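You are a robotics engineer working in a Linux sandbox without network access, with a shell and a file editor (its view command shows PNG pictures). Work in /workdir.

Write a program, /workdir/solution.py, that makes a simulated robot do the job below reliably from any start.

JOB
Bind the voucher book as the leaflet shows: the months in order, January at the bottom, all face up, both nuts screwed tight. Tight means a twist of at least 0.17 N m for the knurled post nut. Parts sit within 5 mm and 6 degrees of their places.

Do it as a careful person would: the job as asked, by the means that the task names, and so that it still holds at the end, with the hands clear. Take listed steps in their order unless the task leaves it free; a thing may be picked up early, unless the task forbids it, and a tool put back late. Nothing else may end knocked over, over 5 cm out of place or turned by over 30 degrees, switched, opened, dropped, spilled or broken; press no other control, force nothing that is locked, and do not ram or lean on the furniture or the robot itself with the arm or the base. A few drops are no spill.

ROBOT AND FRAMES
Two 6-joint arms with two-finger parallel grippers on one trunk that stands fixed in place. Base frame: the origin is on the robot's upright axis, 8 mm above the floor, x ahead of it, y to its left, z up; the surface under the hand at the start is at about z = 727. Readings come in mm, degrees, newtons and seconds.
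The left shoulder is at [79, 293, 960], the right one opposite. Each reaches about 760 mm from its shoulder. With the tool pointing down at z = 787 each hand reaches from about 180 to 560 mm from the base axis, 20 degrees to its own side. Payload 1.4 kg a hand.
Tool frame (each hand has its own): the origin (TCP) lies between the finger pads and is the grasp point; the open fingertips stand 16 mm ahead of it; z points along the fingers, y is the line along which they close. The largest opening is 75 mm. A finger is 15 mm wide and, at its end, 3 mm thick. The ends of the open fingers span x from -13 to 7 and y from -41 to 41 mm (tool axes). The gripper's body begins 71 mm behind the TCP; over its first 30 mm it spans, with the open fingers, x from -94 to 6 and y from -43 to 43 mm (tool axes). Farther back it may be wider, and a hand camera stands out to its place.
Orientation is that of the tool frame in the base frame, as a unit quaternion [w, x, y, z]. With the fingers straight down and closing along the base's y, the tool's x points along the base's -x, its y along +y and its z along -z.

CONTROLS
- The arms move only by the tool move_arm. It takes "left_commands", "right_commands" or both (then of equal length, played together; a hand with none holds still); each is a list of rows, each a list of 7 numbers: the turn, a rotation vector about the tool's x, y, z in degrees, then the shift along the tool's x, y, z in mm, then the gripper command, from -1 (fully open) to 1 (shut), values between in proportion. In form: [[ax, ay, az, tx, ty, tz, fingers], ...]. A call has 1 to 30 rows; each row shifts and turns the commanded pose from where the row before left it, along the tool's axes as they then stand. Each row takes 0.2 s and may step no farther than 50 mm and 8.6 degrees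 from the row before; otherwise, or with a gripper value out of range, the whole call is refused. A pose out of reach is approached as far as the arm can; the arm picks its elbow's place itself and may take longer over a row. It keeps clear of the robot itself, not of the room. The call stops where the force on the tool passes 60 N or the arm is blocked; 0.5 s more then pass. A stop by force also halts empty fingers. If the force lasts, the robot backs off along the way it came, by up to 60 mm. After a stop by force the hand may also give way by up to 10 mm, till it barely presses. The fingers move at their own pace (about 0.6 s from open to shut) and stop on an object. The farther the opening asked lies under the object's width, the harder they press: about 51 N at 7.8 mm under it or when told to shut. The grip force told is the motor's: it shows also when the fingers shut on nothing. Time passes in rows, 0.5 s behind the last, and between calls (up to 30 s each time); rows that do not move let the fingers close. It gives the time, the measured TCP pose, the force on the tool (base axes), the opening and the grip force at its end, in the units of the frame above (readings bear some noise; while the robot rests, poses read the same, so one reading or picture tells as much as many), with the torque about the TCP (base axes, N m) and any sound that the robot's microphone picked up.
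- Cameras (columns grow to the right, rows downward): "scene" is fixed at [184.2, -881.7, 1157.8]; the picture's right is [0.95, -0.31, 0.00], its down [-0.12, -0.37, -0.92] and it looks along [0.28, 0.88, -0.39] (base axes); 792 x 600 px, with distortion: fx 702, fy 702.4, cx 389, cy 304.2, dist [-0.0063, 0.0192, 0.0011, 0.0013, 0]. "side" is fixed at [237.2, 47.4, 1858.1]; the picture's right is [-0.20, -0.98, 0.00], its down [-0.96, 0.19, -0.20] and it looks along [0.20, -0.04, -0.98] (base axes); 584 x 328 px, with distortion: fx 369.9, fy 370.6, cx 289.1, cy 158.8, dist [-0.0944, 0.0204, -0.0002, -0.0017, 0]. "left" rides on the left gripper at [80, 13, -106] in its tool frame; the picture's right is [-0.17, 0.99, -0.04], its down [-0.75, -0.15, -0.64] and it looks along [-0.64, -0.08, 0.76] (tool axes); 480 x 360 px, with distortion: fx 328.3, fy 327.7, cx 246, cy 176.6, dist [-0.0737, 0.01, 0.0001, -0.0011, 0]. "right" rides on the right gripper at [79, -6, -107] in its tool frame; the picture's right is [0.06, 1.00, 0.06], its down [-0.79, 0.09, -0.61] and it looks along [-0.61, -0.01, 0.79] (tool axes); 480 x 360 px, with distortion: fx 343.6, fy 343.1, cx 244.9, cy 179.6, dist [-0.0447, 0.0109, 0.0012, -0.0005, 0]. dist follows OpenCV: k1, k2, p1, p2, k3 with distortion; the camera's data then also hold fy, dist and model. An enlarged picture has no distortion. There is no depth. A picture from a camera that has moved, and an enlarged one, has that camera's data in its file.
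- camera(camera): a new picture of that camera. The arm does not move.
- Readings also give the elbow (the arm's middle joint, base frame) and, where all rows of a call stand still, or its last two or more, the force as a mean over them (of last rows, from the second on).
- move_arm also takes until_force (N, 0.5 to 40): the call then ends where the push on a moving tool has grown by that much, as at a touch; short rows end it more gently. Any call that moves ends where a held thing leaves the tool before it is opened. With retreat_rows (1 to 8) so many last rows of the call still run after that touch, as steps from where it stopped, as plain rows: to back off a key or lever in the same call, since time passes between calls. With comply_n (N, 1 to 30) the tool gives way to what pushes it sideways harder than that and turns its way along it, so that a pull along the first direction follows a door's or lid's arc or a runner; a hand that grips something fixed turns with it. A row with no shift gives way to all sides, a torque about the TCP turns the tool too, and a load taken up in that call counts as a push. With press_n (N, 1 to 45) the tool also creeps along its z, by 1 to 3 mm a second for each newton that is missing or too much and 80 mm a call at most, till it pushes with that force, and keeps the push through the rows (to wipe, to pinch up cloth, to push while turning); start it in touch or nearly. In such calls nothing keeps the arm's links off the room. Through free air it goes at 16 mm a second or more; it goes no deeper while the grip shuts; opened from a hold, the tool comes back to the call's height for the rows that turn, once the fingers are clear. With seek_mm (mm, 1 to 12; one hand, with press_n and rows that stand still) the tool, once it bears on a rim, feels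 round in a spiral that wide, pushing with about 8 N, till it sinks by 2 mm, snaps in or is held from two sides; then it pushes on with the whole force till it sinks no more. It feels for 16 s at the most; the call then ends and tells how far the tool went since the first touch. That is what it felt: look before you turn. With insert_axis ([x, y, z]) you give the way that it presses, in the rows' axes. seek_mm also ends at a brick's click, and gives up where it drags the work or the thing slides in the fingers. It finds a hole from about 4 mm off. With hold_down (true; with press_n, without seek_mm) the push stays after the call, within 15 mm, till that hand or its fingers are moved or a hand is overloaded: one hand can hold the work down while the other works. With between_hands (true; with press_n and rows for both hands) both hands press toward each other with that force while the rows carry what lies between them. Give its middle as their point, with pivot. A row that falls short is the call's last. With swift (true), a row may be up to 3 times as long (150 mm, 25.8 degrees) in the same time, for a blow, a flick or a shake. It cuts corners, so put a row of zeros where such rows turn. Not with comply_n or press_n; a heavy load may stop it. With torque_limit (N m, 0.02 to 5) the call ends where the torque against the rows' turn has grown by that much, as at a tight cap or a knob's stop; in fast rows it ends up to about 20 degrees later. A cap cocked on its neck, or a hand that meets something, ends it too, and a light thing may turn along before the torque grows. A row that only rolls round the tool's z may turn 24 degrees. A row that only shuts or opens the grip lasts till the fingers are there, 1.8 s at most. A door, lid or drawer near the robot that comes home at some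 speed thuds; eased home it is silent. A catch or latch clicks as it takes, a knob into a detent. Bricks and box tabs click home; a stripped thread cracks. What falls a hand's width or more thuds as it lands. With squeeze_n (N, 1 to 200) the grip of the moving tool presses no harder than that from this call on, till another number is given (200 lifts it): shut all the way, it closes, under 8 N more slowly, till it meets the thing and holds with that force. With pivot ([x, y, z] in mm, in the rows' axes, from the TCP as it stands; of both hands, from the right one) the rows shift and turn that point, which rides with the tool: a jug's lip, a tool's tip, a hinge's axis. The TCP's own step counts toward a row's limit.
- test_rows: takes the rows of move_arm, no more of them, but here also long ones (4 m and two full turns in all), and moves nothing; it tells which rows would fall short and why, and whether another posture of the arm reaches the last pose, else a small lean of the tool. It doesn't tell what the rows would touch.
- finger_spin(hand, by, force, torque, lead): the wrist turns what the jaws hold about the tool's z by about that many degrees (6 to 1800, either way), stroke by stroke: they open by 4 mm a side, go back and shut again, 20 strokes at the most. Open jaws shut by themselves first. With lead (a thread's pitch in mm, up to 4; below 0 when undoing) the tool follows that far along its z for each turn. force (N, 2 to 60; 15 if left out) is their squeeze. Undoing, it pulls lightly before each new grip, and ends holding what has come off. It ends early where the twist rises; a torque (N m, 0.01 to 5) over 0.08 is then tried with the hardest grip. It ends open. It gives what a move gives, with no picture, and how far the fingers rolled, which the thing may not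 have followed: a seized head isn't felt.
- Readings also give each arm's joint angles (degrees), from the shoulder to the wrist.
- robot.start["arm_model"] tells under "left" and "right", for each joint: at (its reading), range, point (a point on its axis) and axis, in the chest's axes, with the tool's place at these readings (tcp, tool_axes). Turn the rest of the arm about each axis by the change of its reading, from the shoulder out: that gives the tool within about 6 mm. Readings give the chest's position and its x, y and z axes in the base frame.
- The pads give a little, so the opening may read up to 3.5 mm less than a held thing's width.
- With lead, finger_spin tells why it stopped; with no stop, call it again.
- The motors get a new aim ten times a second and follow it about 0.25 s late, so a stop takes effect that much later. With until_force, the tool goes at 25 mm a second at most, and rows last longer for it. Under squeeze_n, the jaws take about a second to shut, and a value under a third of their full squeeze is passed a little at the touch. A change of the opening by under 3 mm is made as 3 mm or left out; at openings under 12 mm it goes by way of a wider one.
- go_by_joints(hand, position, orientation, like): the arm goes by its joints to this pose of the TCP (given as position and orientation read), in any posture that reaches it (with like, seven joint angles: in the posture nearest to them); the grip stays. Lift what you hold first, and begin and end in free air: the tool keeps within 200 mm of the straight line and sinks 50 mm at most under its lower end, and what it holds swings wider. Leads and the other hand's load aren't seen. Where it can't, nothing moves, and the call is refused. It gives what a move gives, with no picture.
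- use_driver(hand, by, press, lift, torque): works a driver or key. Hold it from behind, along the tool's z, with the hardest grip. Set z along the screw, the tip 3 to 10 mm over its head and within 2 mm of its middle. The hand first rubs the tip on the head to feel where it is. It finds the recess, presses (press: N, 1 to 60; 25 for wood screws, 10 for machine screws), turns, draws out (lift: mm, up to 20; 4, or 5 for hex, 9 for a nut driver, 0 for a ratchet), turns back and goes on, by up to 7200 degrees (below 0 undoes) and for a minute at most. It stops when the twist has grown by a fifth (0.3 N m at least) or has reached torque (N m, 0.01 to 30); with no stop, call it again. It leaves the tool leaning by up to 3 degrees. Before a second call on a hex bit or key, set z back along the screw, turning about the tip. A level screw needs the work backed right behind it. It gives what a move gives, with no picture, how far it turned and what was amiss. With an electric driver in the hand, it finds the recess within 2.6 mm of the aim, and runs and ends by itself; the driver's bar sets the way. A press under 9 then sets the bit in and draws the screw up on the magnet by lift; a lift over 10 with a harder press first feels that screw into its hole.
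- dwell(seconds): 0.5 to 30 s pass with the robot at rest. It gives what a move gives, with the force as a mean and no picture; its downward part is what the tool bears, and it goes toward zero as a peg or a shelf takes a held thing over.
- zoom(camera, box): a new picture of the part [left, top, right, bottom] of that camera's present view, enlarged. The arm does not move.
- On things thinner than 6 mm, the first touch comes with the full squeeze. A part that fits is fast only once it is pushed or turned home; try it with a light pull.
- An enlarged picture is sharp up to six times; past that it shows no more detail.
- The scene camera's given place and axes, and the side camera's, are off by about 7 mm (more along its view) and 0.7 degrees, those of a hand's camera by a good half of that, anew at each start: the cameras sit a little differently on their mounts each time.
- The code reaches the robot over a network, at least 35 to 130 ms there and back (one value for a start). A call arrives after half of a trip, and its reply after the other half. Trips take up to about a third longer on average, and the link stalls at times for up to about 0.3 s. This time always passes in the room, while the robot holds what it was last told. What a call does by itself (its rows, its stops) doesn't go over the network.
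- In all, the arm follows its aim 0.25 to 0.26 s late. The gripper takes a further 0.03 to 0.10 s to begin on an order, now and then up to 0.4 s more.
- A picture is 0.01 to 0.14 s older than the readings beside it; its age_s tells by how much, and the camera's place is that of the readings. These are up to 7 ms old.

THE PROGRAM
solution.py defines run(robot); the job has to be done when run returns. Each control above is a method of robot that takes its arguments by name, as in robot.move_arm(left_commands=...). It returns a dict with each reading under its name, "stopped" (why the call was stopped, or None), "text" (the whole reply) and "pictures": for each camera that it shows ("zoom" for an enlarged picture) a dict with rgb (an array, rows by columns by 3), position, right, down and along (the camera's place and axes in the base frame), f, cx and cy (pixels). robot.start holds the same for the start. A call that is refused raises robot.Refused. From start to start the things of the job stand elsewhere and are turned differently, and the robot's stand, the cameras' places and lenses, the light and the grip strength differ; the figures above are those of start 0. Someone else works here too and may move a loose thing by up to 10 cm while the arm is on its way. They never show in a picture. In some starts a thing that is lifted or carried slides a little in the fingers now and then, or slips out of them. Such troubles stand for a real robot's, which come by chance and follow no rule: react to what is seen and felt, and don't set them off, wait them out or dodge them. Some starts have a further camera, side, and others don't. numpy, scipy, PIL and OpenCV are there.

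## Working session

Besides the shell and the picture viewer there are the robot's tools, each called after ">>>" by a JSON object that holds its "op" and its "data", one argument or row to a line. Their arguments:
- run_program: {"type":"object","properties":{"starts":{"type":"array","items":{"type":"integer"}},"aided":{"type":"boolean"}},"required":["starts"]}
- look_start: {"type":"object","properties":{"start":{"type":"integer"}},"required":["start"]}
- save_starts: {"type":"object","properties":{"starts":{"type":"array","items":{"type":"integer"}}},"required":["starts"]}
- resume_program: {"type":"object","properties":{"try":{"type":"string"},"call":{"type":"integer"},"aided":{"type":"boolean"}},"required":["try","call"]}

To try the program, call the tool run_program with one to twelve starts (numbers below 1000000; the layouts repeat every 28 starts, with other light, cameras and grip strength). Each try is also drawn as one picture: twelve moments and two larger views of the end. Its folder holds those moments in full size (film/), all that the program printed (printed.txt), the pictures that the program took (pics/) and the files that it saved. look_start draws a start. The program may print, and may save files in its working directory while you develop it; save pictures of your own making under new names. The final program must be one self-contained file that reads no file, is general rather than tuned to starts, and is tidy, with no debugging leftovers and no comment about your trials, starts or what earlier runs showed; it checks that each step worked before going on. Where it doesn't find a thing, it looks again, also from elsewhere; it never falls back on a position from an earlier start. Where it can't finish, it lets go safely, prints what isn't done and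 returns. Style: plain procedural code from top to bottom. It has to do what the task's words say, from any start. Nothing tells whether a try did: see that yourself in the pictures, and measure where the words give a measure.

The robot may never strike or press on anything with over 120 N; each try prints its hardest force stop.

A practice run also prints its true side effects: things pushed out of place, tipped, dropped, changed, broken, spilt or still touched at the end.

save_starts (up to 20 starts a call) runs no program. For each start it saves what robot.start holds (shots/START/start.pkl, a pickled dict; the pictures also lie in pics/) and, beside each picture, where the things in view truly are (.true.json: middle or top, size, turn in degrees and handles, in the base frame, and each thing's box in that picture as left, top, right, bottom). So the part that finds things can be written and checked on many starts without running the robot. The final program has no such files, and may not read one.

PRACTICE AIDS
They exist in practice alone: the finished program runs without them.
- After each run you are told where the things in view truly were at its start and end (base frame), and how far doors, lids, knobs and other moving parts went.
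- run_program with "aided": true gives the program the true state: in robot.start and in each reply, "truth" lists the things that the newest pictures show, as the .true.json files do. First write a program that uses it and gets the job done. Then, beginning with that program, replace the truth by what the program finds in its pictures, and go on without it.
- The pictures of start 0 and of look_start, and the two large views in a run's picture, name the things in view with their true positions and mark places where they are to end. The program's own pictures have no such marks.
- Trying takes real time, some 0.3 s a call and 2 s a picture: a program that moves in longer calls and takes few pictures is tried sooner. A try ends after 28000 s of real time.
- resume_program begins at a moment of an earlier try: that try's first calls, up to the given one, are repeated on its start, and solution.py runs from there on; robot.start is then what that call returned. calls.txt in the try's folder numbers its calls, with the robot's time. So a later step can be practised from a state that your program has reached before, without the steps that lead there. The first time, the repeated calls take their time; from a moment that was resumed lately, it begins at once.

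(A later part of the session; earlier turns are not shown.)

```bash
cd /workdir && cat src/c_vision.py src/d_survey.py src/e_parts.py
```

```text
# ---------------------------------------------------------------- pictures

def given_camera(picture):
    axes = np.array([picture["right"], picture["down"], picture["along"]]).T
    return frame(Rotation.from_matrix(axes).as_matrix(), picture["position"])


def pixels(picture, points):
    """Projects points that are given in the camera's frame."""
    depth = np.maximum(points[..., 2], 1.0)
    x, y = points[..., 0] / depth, points[..., 1] / depth
    k1, k2, p1, p2, k3 = picture.get("dist", np.zeros(5))
    rr = np.minimum(x * x + y * y, 2.0)
    gain = 1 + rr * (k1 + rr * (k2 + rr * k3)) + np.clip(2 * (p1 * y + p2 * x), -0.1, 0.1)
    return np.stack([picture["f"] * (x * gain + p2 * rr) + picture["cx"],
                     picture.get("fy", picture["f"]) * (y * gain + p1 * rr) + picture["cy"]], -1)


def project(picture, points):
    return pixels(picture, apply(inv(picture["camera"]), points))


def sample(image, places):
    flat = np.clip(places, -9, 9999).astype(np.float32).reshape(len(places), -1, 2)
    values = cv2.remap(image, flat, None, cv2.INTER_LINEAR, borderMode=cv2.BORDER_REPLICATE)
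    return values.reshape(places.shape[:-1] + image.shape[2:])


def free_view(picture, mount, gap):
    """1 where a hand's picture isn't covered by its own gripper."""
    hidden = np.zeros(picture["rgb"].shape[:2], np.uint8)
    finger = np.array([(7, 0, 16), (7, 2, 16), (-5, 0, 16), (7, 0, -62), (7, 19, -48), (7, 20, -62),
                       (-60, 0, -36), (-94, 20, -45)])
    solids = [(finger + (0, gap / 2, 0)) * (1, side, 1) for side in (-1, 1)]
    solids.append(list(itertools.product((6, -94), (-60, 60), (-64, -85))))
    for solid in solids:
        hull = cv2.convexHull(pixels(picture, apply(inv(mount), solid)).round().astype(np.int32))
        cv2.fillConvexPoly(hidden, hull, 1)
    hidden = cv2.dilate(hidden, np.ones((2 * round(picture["f"] / 110) + 1,) * 2, np.uint8))
    hidden[:3] = hidden[-3:] = hidden[:, :3] = hidden[:, -3:] = 1
    return (1 - hidden).astype(np.float32)


def register(w, picture):
    """Gives a hand's picture its calibrated camera pose and its mask."""
    arm = w[picture["hand"]]
    picture["tool"] = to_true(arm, picture["read"])
    picture["camera"] = picture["tool"] @ arm["mount"]
    picture["free"] = free_view(picture, arm["mount"], picture["gap"])
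    return picture


def snap(w, hand, box=None):
    if box is None:
        picture = dict(w["robot"].camera(camera=hand)["pictures"][hand])
    else:
        picture = dict(w["robot"].zoom(camera=hand, box=[int(edge) for edge in box])["pictures"]["zoom"])
    picture.update(hand=hand, gap=opening(w, hand), read=given_camera(picture) @ inv(w[hand]["given_mount"]),
                   tone=np.log(picture["rgb"].astype(np.float32) + 40) * 1.15)
    return register(w, picture)


def nearest(pictures, pose, count=4):
    """The pictures that show the surroundings of a pose best."""
    ring = apply(pose, [(x, y, 0) for x in (-45, 0, 45) for y in (-20, 20)])

    def worth(picture):
        return sample(picture["free"], project(picture, ring)).mean() / norm(picture["camera"][:3, 3] - pose[:3, 3]) ** 2

    return sorted(pictures, key=worth)[-count:]


def colours(pictures, pose, points):
    """The mean colour at points of a part over the pictures that show them, else NaN."""
    total, count = 0.0, 0.0
    for picture in pictures:
        places = project(picture, apply(pose, points))
        weight = (sample(picture["free"], places) > 0.99)[:, None] / norm(picture["camera"][:3, 3] - pose[:3, 3]) ** 4
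        total, count = total + weight * sample(picture["rgb"], places), count + weight
    return total / np.where(count > 0, count, np.nan)


def patch(pictures, pose, scale, xs, ys):
    """The colours seen over a rectangle of a part's top face."""
    points = [(x, y, 0) for x in np.linspace(*xs, 12) for y in np.linspace(*ys, 5)]
    values = colours(pictures, pose, np.array(points) * scale)
    values = values[~np.isnan(values[:, 0])]
    return values if len(values) >= 20 else None


# ---------------------------------------------------------------- finding parts by their outlines

def outline(kind, step=3.0):
    """Points on the edges of a top face, their outward normals, and the edge (0 to 3) or ring they lie on."""
    a, b = SIZE[kind][0] / 2, SIZE[kind][1] / 2
    sides, rings = ((1, 0), (-1, 0), (0, 1), (0, -1)), [(centre, BORE, -1) for centre in HOLES[kind]]
    if kind == "nut":
        sides, rings = (), [((0, 0), 3.2, -1), ((0, 0), 11.8, 1)]
    rows = []
    for group, (nx, ny) in enumerate(sides):
        half = (b if nx else a) - 2.5
        rows += [(nx * a + ny * t, ny * b + nx * t, 0, nx, ny, 0, group)
                 for t in np.linspace(-half, half, int(2 * half / step) + 2)]
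    for group, ((x, y), radius, sense) in enumerate(rings, 4):
        for t in np.linspace(0, 2 * np.pi, max(16, int(9 * radius / step)), endpoint=False):
            c, s = math.cos(t), math.sin(t)
            rows.append((x + radius * c, y + radius * s, 0, sense * c, sense * s, 0, group))
    rows = np.array(rows)
    return rows[:, :3], rows[:, 3:6], rows[:, 6].astype(int)


def edge_map(pictures, grid):
    """Edge directions (as doubled angles) that the pictures show on a level grid."""
    total, count = np.zeros(grid.shape[:2] + (2,), np.float32), np.full(grid.shape[:2], 1e-6, np.float32)
    for picture in pictures:
        coarse = grid[::4, ::4]
        places = project(picture, coarse).astype(np.float32)
        near = ((200 / norm(coarse - picture["camera"][:3, 3])) ** 4).astype(np.float32)
        rows, columns = np.indices(grid.shape[:2], np.float32) / 4
        places, near = (cv2.remap(m, columns, rows, cv2.INTER_LINEAR) for m in (places, near))
        weight = cv2.erode(sample(picture["free"], places), np.ones((5, 5))) * near
        if not weight.any():
            continue
        top = cv2.GaussianBlur(sample(picture["tone"], places), (0, 0), 0.8)
        gx, gy = cv2.Sobel(top, -1, 1, 0, scale=1 / 8), cv2.Sobel(top, -1, 0, 1, scale=1 / 8)
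        xx, yy, xy = (cv2.transform(m, np.ones((1, 3))) for m in (gx * gx, gy * gy, gx * gy))
        total += np.stack([xx - yy, 2 * xy], -1) * (weight / (xx + yy + 0.035 ** 2))[..., None]
        count += weight
    return cv2.GaussianBlur(total / count[..., None], (0, 0), 0.8)


def level_grid(centre, nx, ny, cell):
    xs, ys, zs = (np.float32(np.arange(-n, n + 1) * cell + middle) for n, middle in zip((nx, ny, 0), centre))
    return np.stack(np.broadcast_arrays(xs[None, :], ys[:, None], zs), -1)


def match(edges, points, normals, weights, half):
    """How well edge points, given in cells and at most half from their middle, match at each place of an edge map."""
    at = (points + half).round().astype(int)
    u, v, _ = normals.T
    template = np.zeros((2 * half + 1, 2 * half + 1, 2), np.float32)
    np.add.at(template, (at[:, 1], at[:, 0]), np.stack([u * u - v * v, 2 * u * v], -1) * weights[:, None])
    return cv2.matchTemplate(edges, template, cv2.TM_CCORR) / np.float32(weights.sum())


def find_tip(picture, guess, scale):
    """The middle of a post's flat tip within 8 mm of the guess and at its height, and the score of the match."""
    eye, cell, half = picture["camera"][:3, 3], 0.16, 90
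    away = bearing(guess - eye)
    rows = [(angle, 1.9, 0) for angle in range(0, 360, 10)] + [(angle, 2.9, 2) for angle in range(-90, 91, 6)]
    rows += [(angle, 2.85, depth) for angle in (-90, 90) for depth in range(3, 26)]
    normals = np.array([rot(z=away + angle)[:, 0] for angle, _, _ in rows])
    points = guess + scale * np.array([radius * n - depth * UP for n, (_, radius, depth) in zip(normals, rows)])
    points = eye + (points - eye) * ((guess[2] - eye[2]) / (points[:, 2:] - eye[2]))
    grid = level_grid(guess, half + 50, half + 50, cell)
    scores = match(edge_map([picture], grid), np.clip((points - guess) / cell, -half, half), normals,
                   np.ones(len(rows)), half)
    i, j = np.unravel_index(scores.argmax(), scores.shape)
    return grid[i + half, j + half], float(scores[i, j])


def search(pictures, kind, scale, centre, reach, yaws=None, most=3):
    """Level poses round centre at which the outline matches best, as (score, pose)."""
    cell = 1.0 if kind == "nut" else 2.0
    if yaws is None:
        yaws = [0] if kind == "nut" else range(-180, 0, 3)
    half = int(math.hypot(*SIZE[kind][:2]) * scale / 2 / cell) + 2
    nx, ny = half + (np.broadcast_to(reach, 2) / cell).astype(int)
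    grid = level_grid(centre, 2 * nx, 2 * ny, cell / 2)
    edges = np.concatenate([edge_map(pictures, grid[max(0, row - 16):row + 272])[min(row, 16):][:256:2, ::2]
                            for row in range(0, len(grid), 256)])
    points, normals, groups = outline(kind, cell / 2)
    weights = 1 / np.sqrt(np.bincount(groups)[groups])
    best = np.full((2 * (ny - half) + 1, 2 * (nx - half) + 1), -1, np.float32)
    best_yaw = np.zeros_like(best)
    for yaw in yaws:
        score = match(edges, points @ rot(z=yaw).T * scale / cell, normals @ rot(z=yaw).T, weights, half)
        best_yaw[score > best] = yaw
        best = np.maximum(best, score)
    found = []
    while len(found) < most and best.max() > 0.2:
        i, j = np.unravel_index(best.argmax(), best.shape)
        found.append((float(best[i, j]), frame(rot(z=best_yaw[i, j]), grid[2 * (i + half), 2 * (j + half)])))
        cv2.circle(best, (int(j), int(i)), int(max(SIZE[kind][1] * 0.7, 12) / cell), 0, -1)
    return found


def edge_offsets(picture, pose, kind, scale, span):
    """For each outline point: pixels to the nearest edge, their change with the pose, and weights."""
    points, normals, groups = outline(kind)
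    points = points * scale
    view = inv(picture["camera"]) @ pose
    at = pixels(picture, apply(view, points))
    seen = sample(picture["free"], at) > 0.99
    if seen.sum() < 8:
        return None

    def moved(step):
        return pixels(picture, apply(view, points + step)) - at

    along = moved(0.1 * np.cross(UP, normals))
    along /= norm(along)[:, None] + 1e-9
    across = np.stack([along[:, 1], -along[:, 0]], -1)
    per_mm = picture["f"] / max(view[2, 3], 30)
    width = 0.6 * span * max(per_mm, 1)
    steps = np.linspace(-2.5, 2.5, 41) * max(width, 1.2)
    taps = np.where(groups < 4, 1, 0.3)[:, None, None] * np.linspace(-per_mm, per_mm, 5)[:, None] * along[:, None]
    places = (at[:, None] + steps[:, None] * across[:, None])[:, :, None] + taps[:, None]
    profile = cv2.GaussianBlur(sample(picture["tone"], places).mean(2), (21, 1), 0.6 / (steps[1] - steps[0]))
    slope = norm(np.gradient(profile, steps, axis=1))
    inner = slope[:, 1:-1]
    peaks = (inner >= slope[:, :-2]) & (inner > slope[:, 2:])
    k = (peaks * inner / (inner + 0.15) * np.exp(-0.5 * (steps[1:-1] / (1.5 * width)) ** 2)).argmax(1)
    before, peak, after = (slope[np.arange(len(k)), k + n] for n in range(3))
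    offset = steps[k + 1] + (steps[1] - steps[0]) * np.clip((after - before) / (4 * peak - 2 * before - 2 * after + 1e-9), -1, 1)
    # A side face that is too narrow to resolve draws the edge toward its middle.
    wall = (moved(-UP * SIZE[kind][2] * scale) * across).sum(1) * (((inv(view)[:3, 3] - points) * normals).sum(1) > 0)
    narrow = np.abs(wall) < 2.5
    strength = seen * peaks[np.arange(len(k)), k] * peak ** 2 / (peak ** 2 + 0.03 ** 2)
    motions = [np.radians(np.cross(axis, points)) for axis in np.eye(3)] + list(np.eye(3))
    change = np.stack([(moved(0.01 * motion) * across).sum(1) * 100 for motion in motions], 1)
    return {"offset": offset - 0.4 * wall * narrow, "change": change, "strength": strength, "seen": seen,
            "weight": strength / np.where(narrow, 1 + wall ** 2, 1.5), "group": groups,
            "width": np.full(len(k), width), "near": np.full(len(k), max(0.8, 0.5 * per_mm))}


def fit(pictures, kind, scale, start, tip=1.0, rise=2.0):
    """Moves a pose onto the edges in the pictures; tip and rise say how far it may tilt and leave its height."""
    turns = {"nut": (0.05, 0.05, 0.05), "back": (0.02, 0.02, 20), "bar": (0.2, tip, 20)}.get(kind, (tip, tip, 20))
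    pose, hold = start, 1 / np.array([*turns, 30, 30, rise], float) ** 2
    loose = 1.0 if len(pictures) == 1 else 1.8
    for span in (4, 3, 2, 1.5 * loose, loose, loose):
        views = [view for view in (edge_offsets(p, pose, kind, scale, span) for p in pictures) if view]
        if not views:
            return {"pose": start, "score": 0.0, "seen": 0.0, "groups": np.zeros(6)}
        e = {key: np.concatenate([view[key] for view in views]) for key in views[0]}
        back = difference(pose, start)
        step = np.zeros(6)
        for _ in range(4):
            weight = e["weight"] / (1 + ((e["offset"] - e["change"] @ step) / (0.7 * e["width"])) ** 2) ** 2
            firmness = e["change"].T @ (e["change"] * weight[:, None])
            step = np.linalg.solve(firmness + np.diag(hold), e["change"].T @ (weight * e["offset"]) + hold * back)
        pose = pose @ frame(rot(*step[:3]), step[3:])
    good = e["strength"] * (np.abs(e["offset"] - e["change"] @ step) < loose * e["near"])
    return {"pose": pose, "firmness": firmness, "score": good.sum() / e["seen"].sum(),
            "seen": np.any([view["seen"] for view in views], 0).mean(),
            "groups": np.bincount(e["group"], good, 6) / np.maximum(np.bincount(e["group"], e["seen"], 6), 1)}


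def print_contrast(pictures, pose, scale):
    """How much darker the month's name is than the blank band between the holes."""
    name, blank = patch(pictures, pose, scale, (-54, -28), (-6, 8)), patch(pictures, pose, scale, (-32, 20), (14, 24))
    return 0.0 if name is None or blank is None else 1 - name.mean() / (blank.mean() + 1)


def month_costs(pictures, pose, scale):
    """How badly a bundle matches each month: the colour tells the quarter, the tab's place the month in it."""
    face = patch(pictures, pose, scale, (36, 58), (-6, 11))
    tabs = [patch(pictures, pose, scale, (65.5, 71), (y - 4, y + 4)) for y in (-18, 0, 18)]
    if face is None or any(tab is None for tab in tabs):
        return np.full(12, 3.0)
    face, tabs = np.log(np.median(face, 0) + 10), np.log(np.array([np.median(tab, 0) for tab in tabs]) + 10)
    to_chroma = np.array([[1, -0.5, -0.5], [0, 0.866, -0.866]])
    costs = []
    for hue, place in itertools.product(QUARTER_HUES, range(3)):
        bare = np.delete(tabs, place, 0)
        tab, unlike = to_chroma @ (tabs[place] - bare.mean(0)), norm(to_chroma @ (bare[0] - bare[1]))
        off_hue = abs(wrap(bearing(to_chroma @ (tabs[place] + face)) - hue))
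        costs.append(off_hue / 40 + min(2.0, (unlike + 0.05) / (norm(tab) + 0.01)))
    return np.array(costs)



# ---------------------------------------------------------------- finding parts by their print

def relief(picture, kind, scale, pose, margin=0):
    """The print beside a part's holes, freed of light and shade; 0 where the picture doesn't show it."""
    grid = level_grid((0, -8, 0), SIZE[kind][0] // 2 - 3 + margin, 16 + margin, 1)
< truncated 13 characters >project(picture, apply(pose, grid * scale))
    seen = (sample(picture["free"], places) > 0.99).astype(np.float32)
    grey = sample(picture["tone"], places).mean(2) * seen
    fine, coarse = (cv2.GaussianBlur(grey, (0, 0), blur) / (cv2.GaussianBlur(seen, (0, 0), blur) + 1e-6) for blur in (0.9, 4))
    return (fine - coarse) * seen


def find_print(picture, kind, scale, face, guesses):
    """The pose, within 12 mm of one of the guesses, at which a picture shows this print best, and their correlation."""
    def misfit(pose, step):
        view = relief(picture, kind, scale, pose @ frame(rot(*step[:3]), step[3:]))
        first, second = (view * (face != 0)).ravel(), (face * (view != 0)).ravel()
        return first / (norm(first) + 1e-6) - second / (norm(second) + 1e-6)

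    starts, found = [], []
    for guess in guesses:
        _, score, _, (x, y) = cv2.minMaxLoc(cv2.matchTemplate(relief(picture, kind, scale, guess, 12), face, cv2.TM_CCORR_NORMED))
        starts.append((score, guess @ frame(None, ((x - 12) * scale, (y - 12) * scale, 0))))
    hold = np.array([1e-4, 1e-4, 1e-6, 1e-6, 1e-6, 1e-6])
    for score, start in sorted(starts, key=lambda rated: rated[0])[-4:]:
        pose = start
        for _ in range(10):
            now = misfit(pose, np.zeros(6))
            change = np.stack([misfit(pose, step) - misfit(pose, -step) for step in np.eye(6) / 2], 1)
            step = np.linalg.solve(change.T @ change + np.diag(hold), hold * difference(pose, start) - change.T @ now)
            pose = pose @ frame(rot(*step[:3]), step[3:])
        found.append(((score > 0.1) * (1 - norm(misfit(pose, np.zeros(6))) ** 2 / 2), pose))
    return max(found, key=lambda rated: rated[0])

# ---------------------------------------------------------------- calibration

def begin(robot):
    """The state of the job: the arms' calibration and aims, the table, and where the parts are."""
    w = {"robot": robot, "reply": robot.start, "table": robot.start["chest position"][2] - 225, "scale": 1.0,
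         "parts": {}, "prints": {}, "bound": [], "surveys": 0, "turns": 0, "mishap": "none"}
    for hand in HANDS:
        read = read_pose(robot.start, hand)
        mount = inv(read) @ given_camera(robot.start["pictures"][hand])
        x, y, _ = robot.start["arm_model"][hand]["point"][0]
        w[hand] = {"base": np.array([x, y, round(robot.start["chest position"][2])]), "aim": read,
                   "gap": FULL_OPENING, "given_mount": mount, "mount": mount, "flange": np.eye(4),
                   "offset": np.zeros(6), "give": USUAL_GIVE, "usual_error": np.zeros(6), "load": None,
                   "lens": robot.start["pictures"][hand]}
    return w


def park_pose(w, hand):
    return tool_pose((280, SIDE[hand] * 410, w["table"] + 230), 180 + SIDE[hand] * 20)


def survey_poses(w, hand, nudge=0.0):
    """High poses, clear of the posts, from which a hand's camera covers its side of the table."""
    views = ((340, 450, 205, 95, 15, 0), (500, 450, 190, 95, 20, -15), (420, 330, 230, 150, -4, 0),
             (490, 400, 185, 200, -12, 0), (500, 250, 185, 175, -12, 0), (480, 120, 185, 155, -12, 0),
             (510, 130, 190, 85, 25, -22), (440, 30, 190, 75, 15, -16), (390, 30, 190, 150, -5, 0),
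             (420, -70, 195, 245, 38, 12), (450, 90, 190, 255, 20, 0), (590, 110, 200, 258, 25, 22),
             (290, 210, 205, 265, 25, 0), (430, 230, 180, 280, 30, 0), (610, 260, 195, 275, 20, 24),
             (580, 420, 195, 285, 15, 20), (400, 400, 215, 290, 15, 0))
    side = SIDE[hand]
    return [tool_pose((x - abs(nudge), side * (y + nudge), w["table"] + z), side * heading, pitch, side * lean)
            for x, y, z, heading, pitch, lean in views]


def find_mount(arm, pictures):
    """Corrects the camera's place on the hand from where it sees the open fingertips."""
    grey = np.mean([picture["rgb"].max(2) for picture in pictures], 0).astype(np.float32)
    mount, tips = arm["given_mount"], []
    ys, zs = np.meshgrid(np.arange(22, 56, 0.2), np.arange(-12, 36, 0.2))
    for side in (-1, 1):
        plane = np.stack([np.full_like(ys, 7), side * ys, zs], -1)
        view = sample(grey, pixels(pictures[0], apply(inv(mount), plane)))
        dark = view < (np.percentile(view, 3) + np.percentile(view, 60)) / 2
        _, labels, stats, _ = cv2.connectedComponentsWithStats(dark.astype(np.uint8))
        finger = labels == 1 + (stats[1:, cv2.CC_STAT_AREA] * (stats[1:, cv2.CC_STAT_TOP] == 0)).argmax()
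        end = zs[finger].max()
        tips.append(np.array([7, side * ys[finger & (zs > end - 2)].mean(), end]))
    stretch = (pictures[0]["gap"] + 3.3) / norm(tips[1] - tips[0])
    return frame(mount[:3, :3], (7, 0, 15.3) - stretch * (np.mean(tips, 0) - mount[:3, 3]))


def sighting(picture, scale, result):
    """A bundle's pose before a camera, at nominal size, and the weights with which it counts."""
    view = inv(picture["camera"]) @ result["pose"]
    view[:3, 3] /= scale
    doubt = np.linalg.inv(result["firmness"] + 1e-4 * np.eye(6)) + np.diag([0.3, 0.3, 0.15, 0.7, 0.7, 0.7]) ** 2
    return {"picture": picture, "view": view, "weights": np.linalg.cholesky(np.linalg.inv(doubt)).T}


def sightings_in(w, picture, scales, reach):
    """The bundles that one picture shows, with the camera's pose known only roughly."""
    eye, ray = picture["camera"][:3, 3], picture["camera"][:3, :3] @ (0, -0.15, 1)
    below = eye + ray * (resting(w, "bundle") - eye[2]) / ray[2]
    matches = [(score, scale, pose) for scale in scales
               for score, pose in search([picture], "bundle", scale, below, reach, range(0, 180, 5), 5)]
    found = []
    for _, scale, pose in sorted(matches, key=lambda match: -match[0])[:8]:
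        pose = max(pose, pose @ HALF_TURN, key=lambda turned: print_contrast([picture], turned, scale))
        result = fit([picture], "bundle", scale, pose, 6, 25)
        if 0.4 < result["score"] < 0.9:
            result = fit([picture], "bundle", scale, result["pose"], 6, 25)
        if result["score"] > 0.8 and result["seen"] > 0.6 and print_contrast([picture], result["pose"], scale) > 0.2:
            new = sighting(picture, scale, result)
            if all(norm(new["view"][:3, 3] - other["view"][:3, 3]) > 40 for other in found):
                found.append(new)
    return found


def calibrate(w, sightings):
    """Fits the joints' errors, the table's height and the parts' scale to bundles seen from many poses."""
    spots, owners = [], []
    for seen in sightings:
        pose = seen["picture"]["camera"] @ seen["view"]
        eye = seen["picture"]["camera"][:3, 3]
        ray = pose[:3, 3] - eye
        spot = np.r_[(eye + ray * (w["table"] + 8 - eye[2]) / ray[2])[:2], bearing(pose[:3, 0])]
        same = [k for k, other in enumerate(spots) if norm(other[:2] - spot[:2]) < 45 and abs(wrap(other[2] - spot[2])) < 12]
        owners.append(same[0] if same else len(spots))
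        if not same:
            spots.append(spot)
    spread = np.array(([1.0, 0.7, 0.7, 2.0, 2.0, 2.0] + [0.03, 0.03, 0.25, 0.4] + [0.6] * 3 + [0.8] * 3) * 2 + [15, 0.08])
    first_table, cameras = w["table"], {}

    def adopt(x):
        for hand, part in zip(HANDS, (x[:16], x[16:32])):
            w[hand].update(offset=part[:6], give=USUAL_GIVE + np.r_[0, part[6:10], 0],
                           flange=frame(rot(*part[10:13]), part[13:]))
        w["table"], w["scale"] = first_table + x[32], 1 + x[33]

    def misfit(x):
        adopt(x)
        key = x[:32].tobytes()
        if key not in cameras:
            pictures = [seen["picture"] for seen in sightings]
            cameras[key] = np.array([to_true(w[p["hand"]], p["read"]) @ w[p["hand"]]["mount"] for p in pictures])
        views = np.array([seen["view"] for seen in sightings])
        views[:, :3, 3] *= w["scale"]
        places = np.array([inv(hinge("z", yaw, (px, py, resting(w, "bundle")))) for px, py, yaw in x[34:].reshape(-1, 3)])
        off = places[owners] @ cameras[key] @ views
        errors = np.c_[Rotation.from_matrix(off[:, :3, :3]).as_rotvec(degrees=True), off[:, :3, 3] / w["scale"]]
        return np.r_[(np.array([seen["weights"] for seen in sightings]) @ errors[..., None]).ravel(), x[:34] / spread]

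    x = np.r_[np.zeros(34), np.ravel(spots)]
    for loss in ("soft_l1", "cauchy"):
        x = least_squares(misfit, x, loss=loss, f_scale=3, x_scale=np.r_[spread, np.full(3 * len(spots), 5)], max_nfev=25).x
    adopt(x)
    for hand in HANDS:
        w[hand]["usual_error"] = joint_errors(w[hand], np.array([0, 30, 45, 60, 0, 0]))
    return misfit(x)


def adjust(w, pictures):
    """Calibrates both arms from the survey's pictures, coarsely first."""
    for hand in HANDS:
        w[hand]["mount"] = find_mount(w[hand], [picture for picture in pictures if picture["hand"] == hand])
    for factors, reach, steep in (((0.9, 0.965, 1.035, 1.11), 150, 0.85), ((0.97, 1.03), 170, 0.8), ((1,), 210, 0)):
        sightings = [seen for picture in pictures if -register(w, picture)["camera"][2, 2] > steep
                     for seen in sightings_in(w, picture, w["scale"] * np.array(factors), reach)]
        if len(sightings) < 6:
            return False
        r = calibrate(w, sightings)
        log(len(sightings), np.array([w["table"], w["scale"] * 100, np.median(abs(r)), np.percentile(abs(r), 95)]))
    for picture in pictures:
        register(w, picture)
    return True


# ---------------------------------------------------------------- knowing where the parts are

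def kind_of(name):
    return "bundle" if name in MONTHS else name.split()[-1]


def post_contrast(pictures, pose, scale):
    """How clearly two upright posts stand on a back at this pose."""
    contrasts = []
    for picture, post in itertools.product(pictures, POSTS):
        axis = apply(pose, [post * (1, 1, share) * scale for share in np.linspace(0.1, 0.95, 30)])
        aside = np.cross(UP, axis[0] - picture["camera"][:3, 3])
        places = [project(picture, axis + aside * offset / norm(aside)) for offset in (-6, 0, 6)]
        left, middle, right = (sample(picture["tone"], at) for at in places)
        ridge = np.minimum(norm(middle - left), norm(middle - right)) - norm(left - right)
        contrasts += list(np.clip(ridge, 0, 0.2)[sample(picture["free"], places[1]) > 0.99])
    return np.mean(contrasts) if len(contrasts) > 10 else 0.0


def likeness(pictures, kind, pose, scale):
    """Over 1 where the face at this pose is coloured like such a part, and the right way round."""
    if kind == "bundle":
        return print_contrast(pictures, pose, scale) / 0.2
    areas = {"cover": (((-40, 40), (-22, -3)), ((-32, 32), (5, 25))), "bar": (((-30, 30), (-4, 4)),) * 2,
             "back": (((-65, 65), (-30, 0)), ((-30, 30), (0, 30))), "nut": (((5, 9), (-4, 4)), ((-1, 1), (-1, 1)))}
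    patches = [patch(pictures, pose, scale, *area) for area in areas[kind]]
    if patches[0] is None or patches[1] is None:
        return 0.0
    first, second = (np.median(values, 0) + 5 for values in patches)
    if kind == "cover":
        return min(first[1] / second[1] / 2, second[0] / second[1] / 1.25 + first[1] / second[1] / 50)
    if kind == "back":
        return min(first[0] / first[1], second[0] / second[1]) / 1.3
    if kind == "nut":
        return min(first[0] / first[2] / 1.5, first[0] / second[0] / 1.1)
    return 1.5 * first.min() / first.max()


def candidates(w, pictures, kind, centre, reach, most, yaws=None):
    """Fits of a kind of part round centre whose edges and colours are right, best first."""
    found, scale = [], w["scale"]
    for match_score, pose in search(pictures, kind, scale, centre, reach, yaws, most):
        best = nearest(pictures, pose)
        if yaws is None and kind in ("bundle", "cover"):
            pose = max(pose, pose @ HALF_TURN, key=lambda turned: likeness(best, kind, turned, scale))
        if yaws is None and kind == "back":
            pose = max(pose, pose @ HALF_TURN, key=lambda turned: post_contrast(best, turned, scale))
        result = fit(best, kind, scale, pose, 3 if kind in ("cover", "bar") else 1, 3)
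        if 0.3 < result["score"] < 0.75 and kind not in ("nut", "back"):
            tilted = fit(best, kind, scale, fit(best, kind, scale, result["pose"], 8, 10)["pose"], 8, 10)
            result = tilted if tilted["score"] > result["score"] + 0.08 else result
        # Brass that mirrors a lamp loses its colour, so a clear outline is enough for a nut.
        alike = likeness(best, kind, result["pose"], scale) > 1 or kind == "nut" and match_score > 0.55
        if result["score"] > 0.55 and result["seen"] > 0.45 and alike:
            found.append(dict(result, merit=result["score"] + match_score, pictures=best))
    return sorted(found, key=lambda result: -result["merit"])


def covered(w, parts, point):
    """Whether a point lies over or under one of the parts."""
    return any((np.abs(apply(inv(pose), point)[:2]) < corners(kind_of(name), w["scale"])[0, :2]).all()
               for name, pose in parts.items() if name != "rack")


def find_parts(w, pictures, names):
    """The poses of those of the named parts that the survey's pictures show."""
    parts, scale = {}, w["scale"]

    def anywhere(kind, most, lifts=(0,)):
        found = [result for lift in lifts
                 for result in candidates(w, pictures, kind, (520, 30, resting(w, kind) + lift), (350, 620), most)]
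        return sorted((r for r in found if not covered(w, parts, r["pose"][:3, 3])), key=lambda r: -r["merit"])

    on_rack = (0, SIZE["rack"][2] * scale)
    for name, lifts in (("back", (0,)), ("cover", on_rack)):
        if name in names:
            parts.update(zip([name], (result["pose"] for result in anywhere(name, 6, lifts))))
    months, found = [name for name in MONTHS if name in names], anywhere("bundle", 18)
    if months and found:
        costs = np.array([month_costs(r["pictures"], r["pose"], scale) + 3 * (1.6 - r["merit"]) for r in found])
        costs = np.minimum(costs[:, [MONTHS.index(name) for name in months]], 3)
        log("month costs", costs[linear_sum_assignment(costs)], len(found))
        parts.update({months[j]: found[i]["pose"] for i, j in zip(*linear_sum_assignment(costs)) if costs[i, j] < 3})
    if "bar" in names:
        parts.update(zip(["bar"], (result["pose"] for result in anywhere("bar", 20, on_rack))))
    parts.update(zip([name for name in NUTS if name in names], (result["pose"] for result in anywhere("nut", 8))))
    return parts


def rack_under(w, parts):
    """The pose of the rack, with y away from the robot, from the cover or the bar that lies on it; or None."""
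    for name, offset in (("cover", 22), ("bar", -43)):
        if name in parts and parts[name][2, 3] > resting(w, name) + 6:
            pose = levelled(parts[name], resting(w, "rack"))
            return (pose if pose[0, 1] > 0 else pose @ HALF_TURN) @ frame(None, (0, offset * w["scale"], 0))
    return None
```

```bash
cd /workdir && ls runs | tail -12; W=260 ./L 045_start9 | sed -n '60,175p'
```

```text
043_start9
044_start8
045_start10
045_start11
045_start12
045_start13
045_start14
045_start15
045_start16
045_start17
045_start19
045_start9
CK 85 ('January',) 746
 #86 t=151.5 l n=12 p=[280.2, 404.7, 966.8] F=[3.1, 1.6, 0.9]  gap=74.6 grip=0.1 
 #87 t=158.1 r n=29 p=[580.6, -103.4, 797.4] F=[-4.7, 0.0, 0.8]  gap=74.9 grip=0.1 
SEEN January 0.99 [ 0.64 0.28 0.15 -1.51 0.33 -0.73]
SEEN December 0.99 [ 0.19 -0.08 0.04 -1.91 0.81 -1.68]
STEP January push right
 #89 t=160.6 r n=3 {'squeeze_n': 200} p=[580.3, -103.1, 796.8] F=[0.1, -0.3, 0.4]  gap=0.0 grip=45.0 
 #90 t=162.4 r n=6 p=[625.5, -70.8, 781.7] F=[4.9, 0.5, -0.5]  gap=0.0 grip=45.4 
 #91 t=163.2 r n=1 p=[626.0, -70.8, 762.8] F=[-6.4, -1.8, 0.4]  gap=0.0 grip=45.6 
 #92 t=164.4 r n=3 p=[624.6, -71.2, 749.2] F=[-1.6, -1.8, 5.3]  gap=0.0 grip=45.5 
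 #93 t=165.3 r n=2 p=[625.0, -70.2, 749.2] F=[6.9, 1.2, -0.6]  gap=0.0 grip=44.6 
 #94 t=166.3 r n=2 p=[614.2, -75.6, 748.8] F=[7.3, 1.1, -0.5]  gap=0.0 grip=45.1 
 #95 t=167.2 r n=2 p=[603.8, -80.6, 748.6] F=[5.5, 1.6, -0.6]  gap=0.0 grip=44.8 
 #96 t=168.0 r n=1 p=[600.8, -81.3, 751.8] F=[-1.1, -0.4, -0.4]  gap=0.0 grip=45.6 
 #97 t=168.9 r n=2 p=[601.0, -81.0, 783.4] F=[4.0, 1.3, -2.0]  gap=0.0 grip=45.6 
CK 97 ('January',) 762
 #98 t=171.9 r n=6 p=[564.6, -110.0, 796.8] F=[2.5, 1.1, -0.9]  gap=74.9 grip=0.1 
SEEN January 0.99 [ 0.34 0.11 3.41 -1.22 2.12 0.48]
SEEN December 0.96 [ 0.14 -0.14 -0.21 1.97 0.45 1.37]
STEP January carry right
 #100 t=174.5 r n=3 p=[576.4, -83.2, 790.1] F=[-5.7, -1.6, 0.8]  gap=69.1 grip=0.0 
 #101 t=175.4 r n=1 p=[574.3, -83.7, 771.3] F=[2.8, 0.0, -0.4]  gap=69.1 grip=0.2 
 #102 t=176.8 r n=4 p=[574.7, -83.9, 756.3] F=[-1.6, -2.4, 5.8]  gap=68.9 grip=0.0 
 #103 t=177.5 r n=1 p=[574.7, -83.8, 756.7] F=[2.3, -2.4, 6.5]  gap=68.9 grip=0.0 
 #104 t=178.3 r n=1 p=[574.8, -83.8, 757.0] F=[-1.1, -2.6, 5.1]  gap=68.9 grip=0.2 
 #105 t=179.1 r n=1 p=[574.8, -83.8, 757.2] F=[-2.7, -2.0, 3.1]  gap=68.9 grip=0.1 
 #106 t=181.2 r n=3 {'squeeze_n': 5} p=[575.4, -83.2, 757.1] F=[2.2, -0.93, 2.32]  gap=52.6 grip=7.4 
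GRIP January right 54.1 7.4 [-0.25 0.46 2.34] 0.42
 #107 t=182.6 r n=3 {'squeeze_n': 15} p=[576.8, -83.1, 757.4] F=[5.35, -1.09, 3.34]  gap=59.5 grip=0.1 
 #108 t=184.1 r n=3 {'squeeze_n': 3.25} p=[576.2, -83.3, 757.3] F=[1.31, -0.43, 2.72]  gap=54.2 grip=5.3 
GRIP AGAIN 55.8 5.3
 #109 t=185.3 r n=3 p=[574.4, -83.7, 783.2] F=[-1.0, -0.5, -1.0]  gap=54.2 grip=5.8 
 #110 t=190.3 r n=22 p=[291.9, -69.3, 793.7] F=[0.5, 0.0, 1.7]  gap=54.2 grip=5.1 
 #111 t=191.7 r n=4 p=[291.9, -69.2, 763.1] F=[0.3, -1.5, 5.3]  gap=54.2 grip=5.2 
 #112 t=193.0 r n=3 p=[292.2, -71.9, 763.7] F=[-0.49, -2.52, 3.86]  gap=69.1 grip=0.0 
 #113 t=194.0 r n=2 p=[292.9, -70.4, 789.6] F=[1.5, 0.1, -1.7]  gap=69.4 grip=0.0 
CK 113 ('January',) 786
 #114 t=200.4 r n=29 p=[268.8, -405.6, 967.4] F=[2.0, -0.6, 0.5]  gap=69.4 grip=0.0 
 #115 t=207.0 l n=30 p=[384.2, 110.6, 862.1] F=[-2.5, 1.5, 0.1]  gap=74.6 grip=0.0 
 #116 t=210.2 l n=14 p=[289.4, -53.1, 813.0] F=[-1.0, 3.2, -0.1]  gap=74.6 grip=0.0 {'left hand out of reach, approached as far as the arm can': "row 13 (row 13: the arm would meet the robot's body; short by 11.0 mm and 3.0 degrees)"}
 #117 t=210.9 l n=1 p=[289.5, -53.2, 813.1] F=[-0.6, 1.6, 0.8]  gap=74.6 grip=0.0 {'left hand out of reach, approached as far as the arm can': "row 1 (row 1: the arm would meet the robot's body; short by 27.0 mm and 7.0 degrees)"}
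SEEN January 0.99 [-0.06 0.49 -0.58 1.65 2.44 2.44]
STEP January bind left
 #119 t=212.5 l n=2 p=[290.2, -53.7, 813.0] F=[-1.4, 2.5, 0.7]  gap=68.6 grip=0.1 {'left hand out of reach, approached as far as the arm can': "row 1 (row 1: the arm would meet the robot's body; short by 18.0 mm and 4.0 degrees)"}
 #120 t=213.2 l n=1 p=[289.7, -53.4, 811.1] F=[0.2, 0.8, 0.7]  gap=68.6 grip=0.1 {'left hand out of reach, approached as far as the arm can': "row 1 (row 1: the arm would meet the robot's body; short by 35.0 mm and 7.0 degrees)"}
 #121 t=214.0 l n=2 p=[289.7, -53.4, 811.1] F=[-0.3, 1.7, 0.0]  gap=68.6 grip=0.0 {'left hand out of reach, approached as far as the arm can': "row 1 (row 1: the arm would meet the robot's body; short by 26.0 mm and 4.0 degrees)"}
 #122 t=214.7 l n=2 p=[289.7, -53.4, 811.1] F=[0.4, 0.8, 0.9]  gap=68.6 grip=0.0 {'left hand out of reach, approached as far as the arm can': "row 1 (row 1: the arm would meet the robot's body; short by 25.0 mm and 4.0 degrees)"}
 #123 t=215.5 l n=12 p=[289.7, -53.4, 811.1] F=[0.4, 0.8, 0.7]  gap=68.6 grip=0.0 {'left hand out of reach, approached as far as the arm can': "row 1 (row 1: the arm would meet the robot's body; short by 6.0 mm and 1.0 degrees)"}
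 #124 t=216.3 l n=11 p=[289.7, -53.4, 811.1] F=[-0.3, 0.6, 0.0]  gap=68.6 grip=0.0 {'left hand out of reach, approached as far as the arm can': "row 1 (row 1: the arm would meet the robot's body; short by 11.0 mm and 1.0 degrees)"}
 #125 t=217.0 l n=10 p=[289.7, -53.4, 811.1] F=[0.0, 0.6, 0.2]  gap=68.6 grip=0.1 {'left hand out of reach, approached as far as the arm can': "row 1 (row 1: the arm would meet the robot's body; short by 16.0 mm and 2.0 degrees)"}
 #126 t=217.8 l n=9 p=[289.7, -53.4, 811.1] F=[0.1, 0.1, 1.0]  gap=68.6 grip=0.0 {'left hand out of reach, approached as far as the arm can': "row 1 (row 1: the arm would meet the robot's body; short by 22.0 mm and 2.0 degrees)"}
 #127 t=218.5 l n=8 p=[289.7, -53.4, 811.1] F=[0.1, 1.1, 0.2]  gap=68.6 grip=0.1 {'left hand out of reach, approached as far as the arm can': "row 1 (row 1: the arm would meet the robot's body; short by 28.0 mm and 3.0 degrees)"}
 #128 t=219.4 l n=7 p=[289.7, -53.4, 811.1] F=[-0.2, 0.2, 0.3]  gap=68.6 grip=0.0 {'left hand out of reach, approached as far as the arm can': "row 1 (row 1: the arm would meet the robot's body; short by 34.0 mm and 4.0 degrees)"}
 #129 t=220.2 l n=6 p=[289.7, -53.4, 811.1] F=[-0.4, 1.4, 1.0]  gap=68.6 grip=0.1 {'left hand out of reach, approached as far as the arm can': "row 1 (row 1: the arm would meet the robot's body; short by 38.0 mm and 4.0 degrees)"}
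 #130 t=220.9 l n=5 p=[289.7, -53.4, 811.1] F=[-0.9, 0.8, 0.7]  gap=68.6 grip=0.1 {'left hand out of reach, approached as far as the arm can': "row 1 (row 1: the arm would meet the robot's body; short by 45.0 mm and 5.0 degrees)"}
 #131 t=221.7 l n=5 p=[289.7, -53.4, 811.1] F=[0.2, 0.9, 0.5]  gap=68.6 grip=0.0 {'left hand out of reach, approached as far as the arm can': "row 1 (row 1: the arm would meet the robot's body; short by 25.0 mm and 3.0 degrees)"}
 #132 t=222.5 l n=4 p=[289.7, -53.4, 811.1] F=[-0.8, 1.4, 0.9]  gap=68.6 grip=0.0 {'left hand out of reach, approached as far as the arm can': "row 1 (row 1: the arm would meet the robot's body; short by 27.0 mm and 3.0 degrees)"}
 #133 t=223.2 l n=3 p=[289.7, -53.4, 811.1] F=[-0.6, 0.0, 0.9]  gap=68.6 grip=0.0 {'left hand out of reach, approached as far as the arm can': "row 1 (row 1: the arm would meet the robot's body; short by 31.0 mm and 3.0 degrees)"}
 #134 t=224.0 l n=2 p=[289.7, -53.4, 811.1] F=[-0.4, 0.1, 1.6]  gap=68.6 grip=0.0 {'left hand out of reach, approached as far as the arm can': "row 1 (row 1: the arm would meet the robot's body; short by 34.0 mm and 4.0 degrees)"}
 #135 t=225.9 l n=3 {'squeeze_n': 5} p=[289.9, -54.9, 811.6] F=[0.07, 0.48, 0.53]  gap=50.9 grip=0.1 
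GRIP January left 52.4 0.1 [18.5 13.76 58.98] 0.42
 #136 t=227.3 l n=3 {'squeeze_n': 15} p=[289.9, -54.9, 811.6] F=[0.05, 0.23, 0.64]  gap=59.8 grip=0.0 
 #137 t=228.7 l n=3 {'squeeze_n': 3.25} p=[290.0, -54.8, 811.6] F=[-0.15, 0.37, 0.59]  gap=52.8 grip=0.0 
GRIP AGAIN 54.3 0.0
 #138 t=229.8 l n=3 {'squeeze_n': 15} p=[290.0, -54.8, 811.6] F=[-0.13, 0.23, 0.68]  gap=59.8 grip=0.1 
 #139 t=231.2 l n=3 {'squeeze_n': 2.75} p=[290.0, -54.8, 811.6] F=[0.02, -0.08, 0.76]  gap=50.9 grip=0.1 
GRIP AGAIN 52.4 0.1
 #140 t=232.5 l n=3 {'squeeze_n': 15} p=[290.0, -54.8, 811.6] F=[0.15, 0.08, 0.67]  gap=59.8 grip=0.0 
 #141 t=233.9 l n=3 {'squeeze_n': 2.25} p=[290.0, -54.8, 811.6] F=[0.04, 0.18, 0.63]  gap=50.6 grip=0.1 
GRIP AGAIN 52.1 0.1
MISHAP the fingers missed January
 #142 t=234.6 l n=1 p=[290.0, -54.8, 811.6] F=[-0.28, -0.1, 0.8]  gap=50.6 grip=0.1 
 #143 t=235.4 r n=1 p=[268.8, -405.5, 967.4] F=[1.8, -0.58, 0.35]  gap=69.4 grip=0.2 
CK 143 ('January',) 812
 #144 t=236.7 l n=2 p=[287.6, -55.8, 810.9] F=[1.0, 0.7, 1.4]  gap=74.6 grip=0.1 {'left hand out of reach, approached as far as the arm can': "row 1 (row 1: the arm would meet the robot's body; short by 9.0 mm and 3.0 degrees)"}
 #145 t=237.4 l n=1 p=[287.6, -55.8, 810.9] F=[-0.2, 1.6, 0.7]  gap=74.6 grip=0.1 {'left hand out of reach, approached as far as the arm can': "row 1 (row 1: the arm would meet the robot's body; short by 21.0 mm and 6.0 degrees)"}
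SEEN January 0.99 [ 0.1 0.06 -0.18 -1.15 -0.38 -0.11]
STEP January bind left
 #147 t=239.1 l n=2 p=[287.0, -56.5, 810.3] F=[-0.1, 1.3, 0.8]  gap=68.6 grip=0.0 {'left hand out of reach, approached as far as the arm can': "row 1 (row 1: the arm would meet the robot's body; short by 16.0 mm and 3.0 degrees)"}
 #148 t=239.8 l n=1 p=[286.6, -56.6, 809.1] F=[0.7, -0.9, -0.7]  gap=68.6 grip=0.0 {'left hand out of reach, approached as far as the arm can': "row 1 (row 1: the arm would meet the robot's body; short by 32.0 mm and 6.0 degrees)"}
 #149 t=240.6 l n=2 p=[286.6, -56.6, 809.0] F=[0.3, 0.0, 0.6]  gap=68.6 grip=0.0 {'left hand out of reach, approached as far as the arm can': "row 1 (row 1: the arm would meet the robot's body; short by 23.0 mm and 3.0 degrees)"}
 #150 t=241.4 l n=1 p=[286.6, -56.6, 809.0] F=[0.7, -0.3, -0.2]  gap=68.6 grip=0.1 {'left hand out of reach, approached as far as the arm can': "row 1 (row 1: the arm would meet the robot's body; short by 47.0 mm and 6.0 degrees)"}
 #151 t=242.1 l n=11 p=[286.6, -56.6, 809.0] F=[0.9, -1.3, 0.3]  gap=68.6 grip=0.0 {'left hand out of reach, approached as far as the arm can': "row 1 (row 1: the arm would meet the robot's body; short by 6.0 mm and 1.0 degrees)"}
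 #152 t=242.9 l n=10 p=[286.6, -56.6, 809.0] F=[0.1, -1.1, 0.3]  gap=68.6 grip=0.1 {'left hand out of reach, approached as far as the arm can': "row 1 (row 1: the arm would meet the robot's body; short by 12.0 mm and 1.0 degrees)"}
 #153 t=243.7 l n=9 p=[286.6, -56.6, 809.0] F=[0.3, 0.0, 0.5]  gap=68.6 grip=0.0 {'left hand out of reach, approached as far as the arm can': "row 1 (row 1: the arm would meet the robot's body; short by 17.0 mm and 2.0 degrees)"}
 #154 t=244.4 l n=8 p=[286.6, -56.6, 809.0] F=[0.4, 0.1, 0.9]  gap=68.6 grip=0.1 {'left hand out of reach, approached as far as the arm can': "row 1 (row 1: the arm would meet the robot's body; short by 23.0 mm and 2.0 degrees)"}
 #155 t=245.2 l n=7 p=[286.6, -56.6, 809.0] F=[-0.2, -0.5, 1.1]  gap=68.6 grip=0.1 {'left hand out of reach, approached as far as the arm can': "row 1 (row 1: the arm would meet the robot's body; short by 29.0 mm and 3.0 degrees)"}
 #156 t=245.9 l n=6 p=[286.6, -56.6, 809.0] F=[0.3, -0.2, 0.9]  gap=68.6 grip=0.0 {'left hand out of reach, approached as far as the arm can': "row 1 (row 1: the arm would meet the robot's body; short by 35.0 mm and 3.0 degrees)"}
 #157 t=246.7 l n=5 p=[286.6, -56.6, 809.0] F=[0.0, -0.2, -0.3]  gap=68.6 grip=0.0 {'left hand out of reach, approached as far as the arm can': "row 1 (row 1: the arm would meet the robot's body; short by 41.0 mm and 4.0 degrees)"}
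 #158 t=247.4 l n=4 p=[286.6, -56.6, 809.0] F=[-0.1, -0.4, 1.0]  gap=68.6 grip=0.0 {'left hand out of reach, approached as far as the arm can': "row 1 (row 1: the arm would meet the robot's body; short by 47.0 mm and 4.0 degrees)"}
 #159 t=248.2 l n=4 p=[286.6, -56.6, 809.0] F=[0.9, -0.6, 0.5]  gap=68.6 grip=0.0 {'left hand out of reach, approached as far as the arm can': "row 1 (row 1: the arm would meet the robot's body; short by 26.0 mm and 2.0 degrees)"}
 #160 t=248.9 l n=3 p=[286.6, -56.6, 809.0] F=[1.0, 0.2, 1.2]  gap=68.6 grip=0.1 {'left hand out of reach, approached as far as the arm can': "row 1 (row 1: the arm would meet the robot's body; short by 28.0 mm and 3.0 degrees)"}
 #161 t=249.7 l n=2 p=[286.6, -56.6, 809.0] F=[0.2, -0.1, 0.4]  gap=68.6 grip=0.0 {'left hand out of reach, approached as far as the arm can': "row 1 (row 1: the arm would meet the robot's body; short by 32.0 mm and 3.0 degrees)"}
 #162 t=251.9 l n=3 {'squeeze_n': 5} p=[286.2, -56.8, 808.8] F=[0.22, 0.36, 0.31]  gap=50.6 grip=0.1 
GRIP January left 52.1 0.1 [15.89 12.43 56.3 ] 0.42
 #163 t=253.2 l n=3 {'squeeze_n': 15} p=[286.3, -56.7, 808.7] F=[0.11, -0.4, 0.59]  gap=59.8 grip=0.0 
 #164 t=254.6 l n=3 {'squeeze_n': 3.25} p=[286.1, -56.9, 808.8] F=[-0.06, 0.08, 0.1]  gap=50.9 grip=0.1 
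GRIP AGAIN 52.4 0.1
 #165 t=255.9 l n=3 {'squeeze_n': 15} p=[286.2, -56.8, 808.6] F=[0.13, -0.08, 0.77]  gap=59.8 grip=0.1 
 #166 t=257.3 l n=3 {'squeeze_n': 2.75} p=[285.9, -57.0, 809.1] F=[-0.01, 0.68, 0.09]  gap=50.9 grip=0.0 
GRIP AGAIN 52.4 0.0
 #167 t=258.7 l n=3 {'squeeze_n': 15} p=[286.1, -56.9, 809.0] F=[-0.06, 0.41, 0.66]  gap=59.8 grip=0.0 
 #168 t=260.2 l n=3 {'squeeze_n': 2.25} p=[286.4, -56.8, 809.2] F=[0.31, -0.05, 0.17]  gap=50.9 grip=0.1 
GRIP AGAIN 52.4 0.1
MISHAP the fingers missed January
 #169 t=261.0 l n=1 p=[286.4, -56.8, 809.2] F=[0.44, 0.03, -0.01]  gap=50.9 grip=0.0 
 #170 t=261.7 r n=1 p=[268.8, -405.5, 967.4] F=[1.73, -0.58, 0.53]  gap=69.4 grip=0.1 
CK 170 ('January',) 829
 #171 t=262.5 l n=2 p=[287.8, -58.4, 809.2] F=[0.5, -0.6, 0.0]  gap=74.9 grip=0.0 {'left hand out of reach, approached as far as the arm can': "row 1 (row 1: the arm would meet the robot's body; short by 10.0 mm and 3.0 degrees)"}
 #172 t=263.3 l n=1 p=[287.8, -58.4, 809.2] F=[0.5, -0.4, 0.1]  gap=74.9 grip=0.1 {'left hand out of reach, approached as far as the arm can': "row 1 (row 1: the arm would meet the robot's body; short by 21.0 mm and 6.0 degrees)"}
SEEN January 0.99 [-0.15 -0.09 0.05 0.17 0.53 0.24]
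STEP January bind left
 #174 t=264.3 l n=2 p=[287.5, -57.8, 809.4] F=[0.1, -0.1, -0.6]  gap=68.9 grip=0.0 {'left hand out of reach, approached as far as the arm can': "row 1 (row 1: the arm would meet the robot's body; short by 16.0 mm and 3.0 degrees)"}
 #175 t=265.0 l n=1 p=[287.5, -57.8, 809.4] F=[0.7, 0.1, 0.6]  gap=68.9 grip=0.0 {'left hand out of reach, approached as far as the arm can': "row 1 (row 1: the arm would meet the robot's body; short by 32.0 mm and 6.0 degrees)"}
 #176 t=265.8 l n=2 p=[287.0, -58.0, 808.4] F=[1.0, 3.4, 1.2]  gap=68.9 grip=0.0 {'left hand out of reach, approached as far as the arm can': "row 1 (row 1: the arm would meet the robot's body; short by 22.0 mm and 3.0 degrees)"}
 #177 t=266.6 l n=1 p=[287.0, -58.0, 808.5] F=[-0.8, 2.1, 1.1]  gap=68.9 grip=0.0 {'left hand out of reach, approached as far as the arm can': "row 1 (row 1: the arm would meet the robot's body; short by 46.0 mm and 6.0 degrees)"}
```

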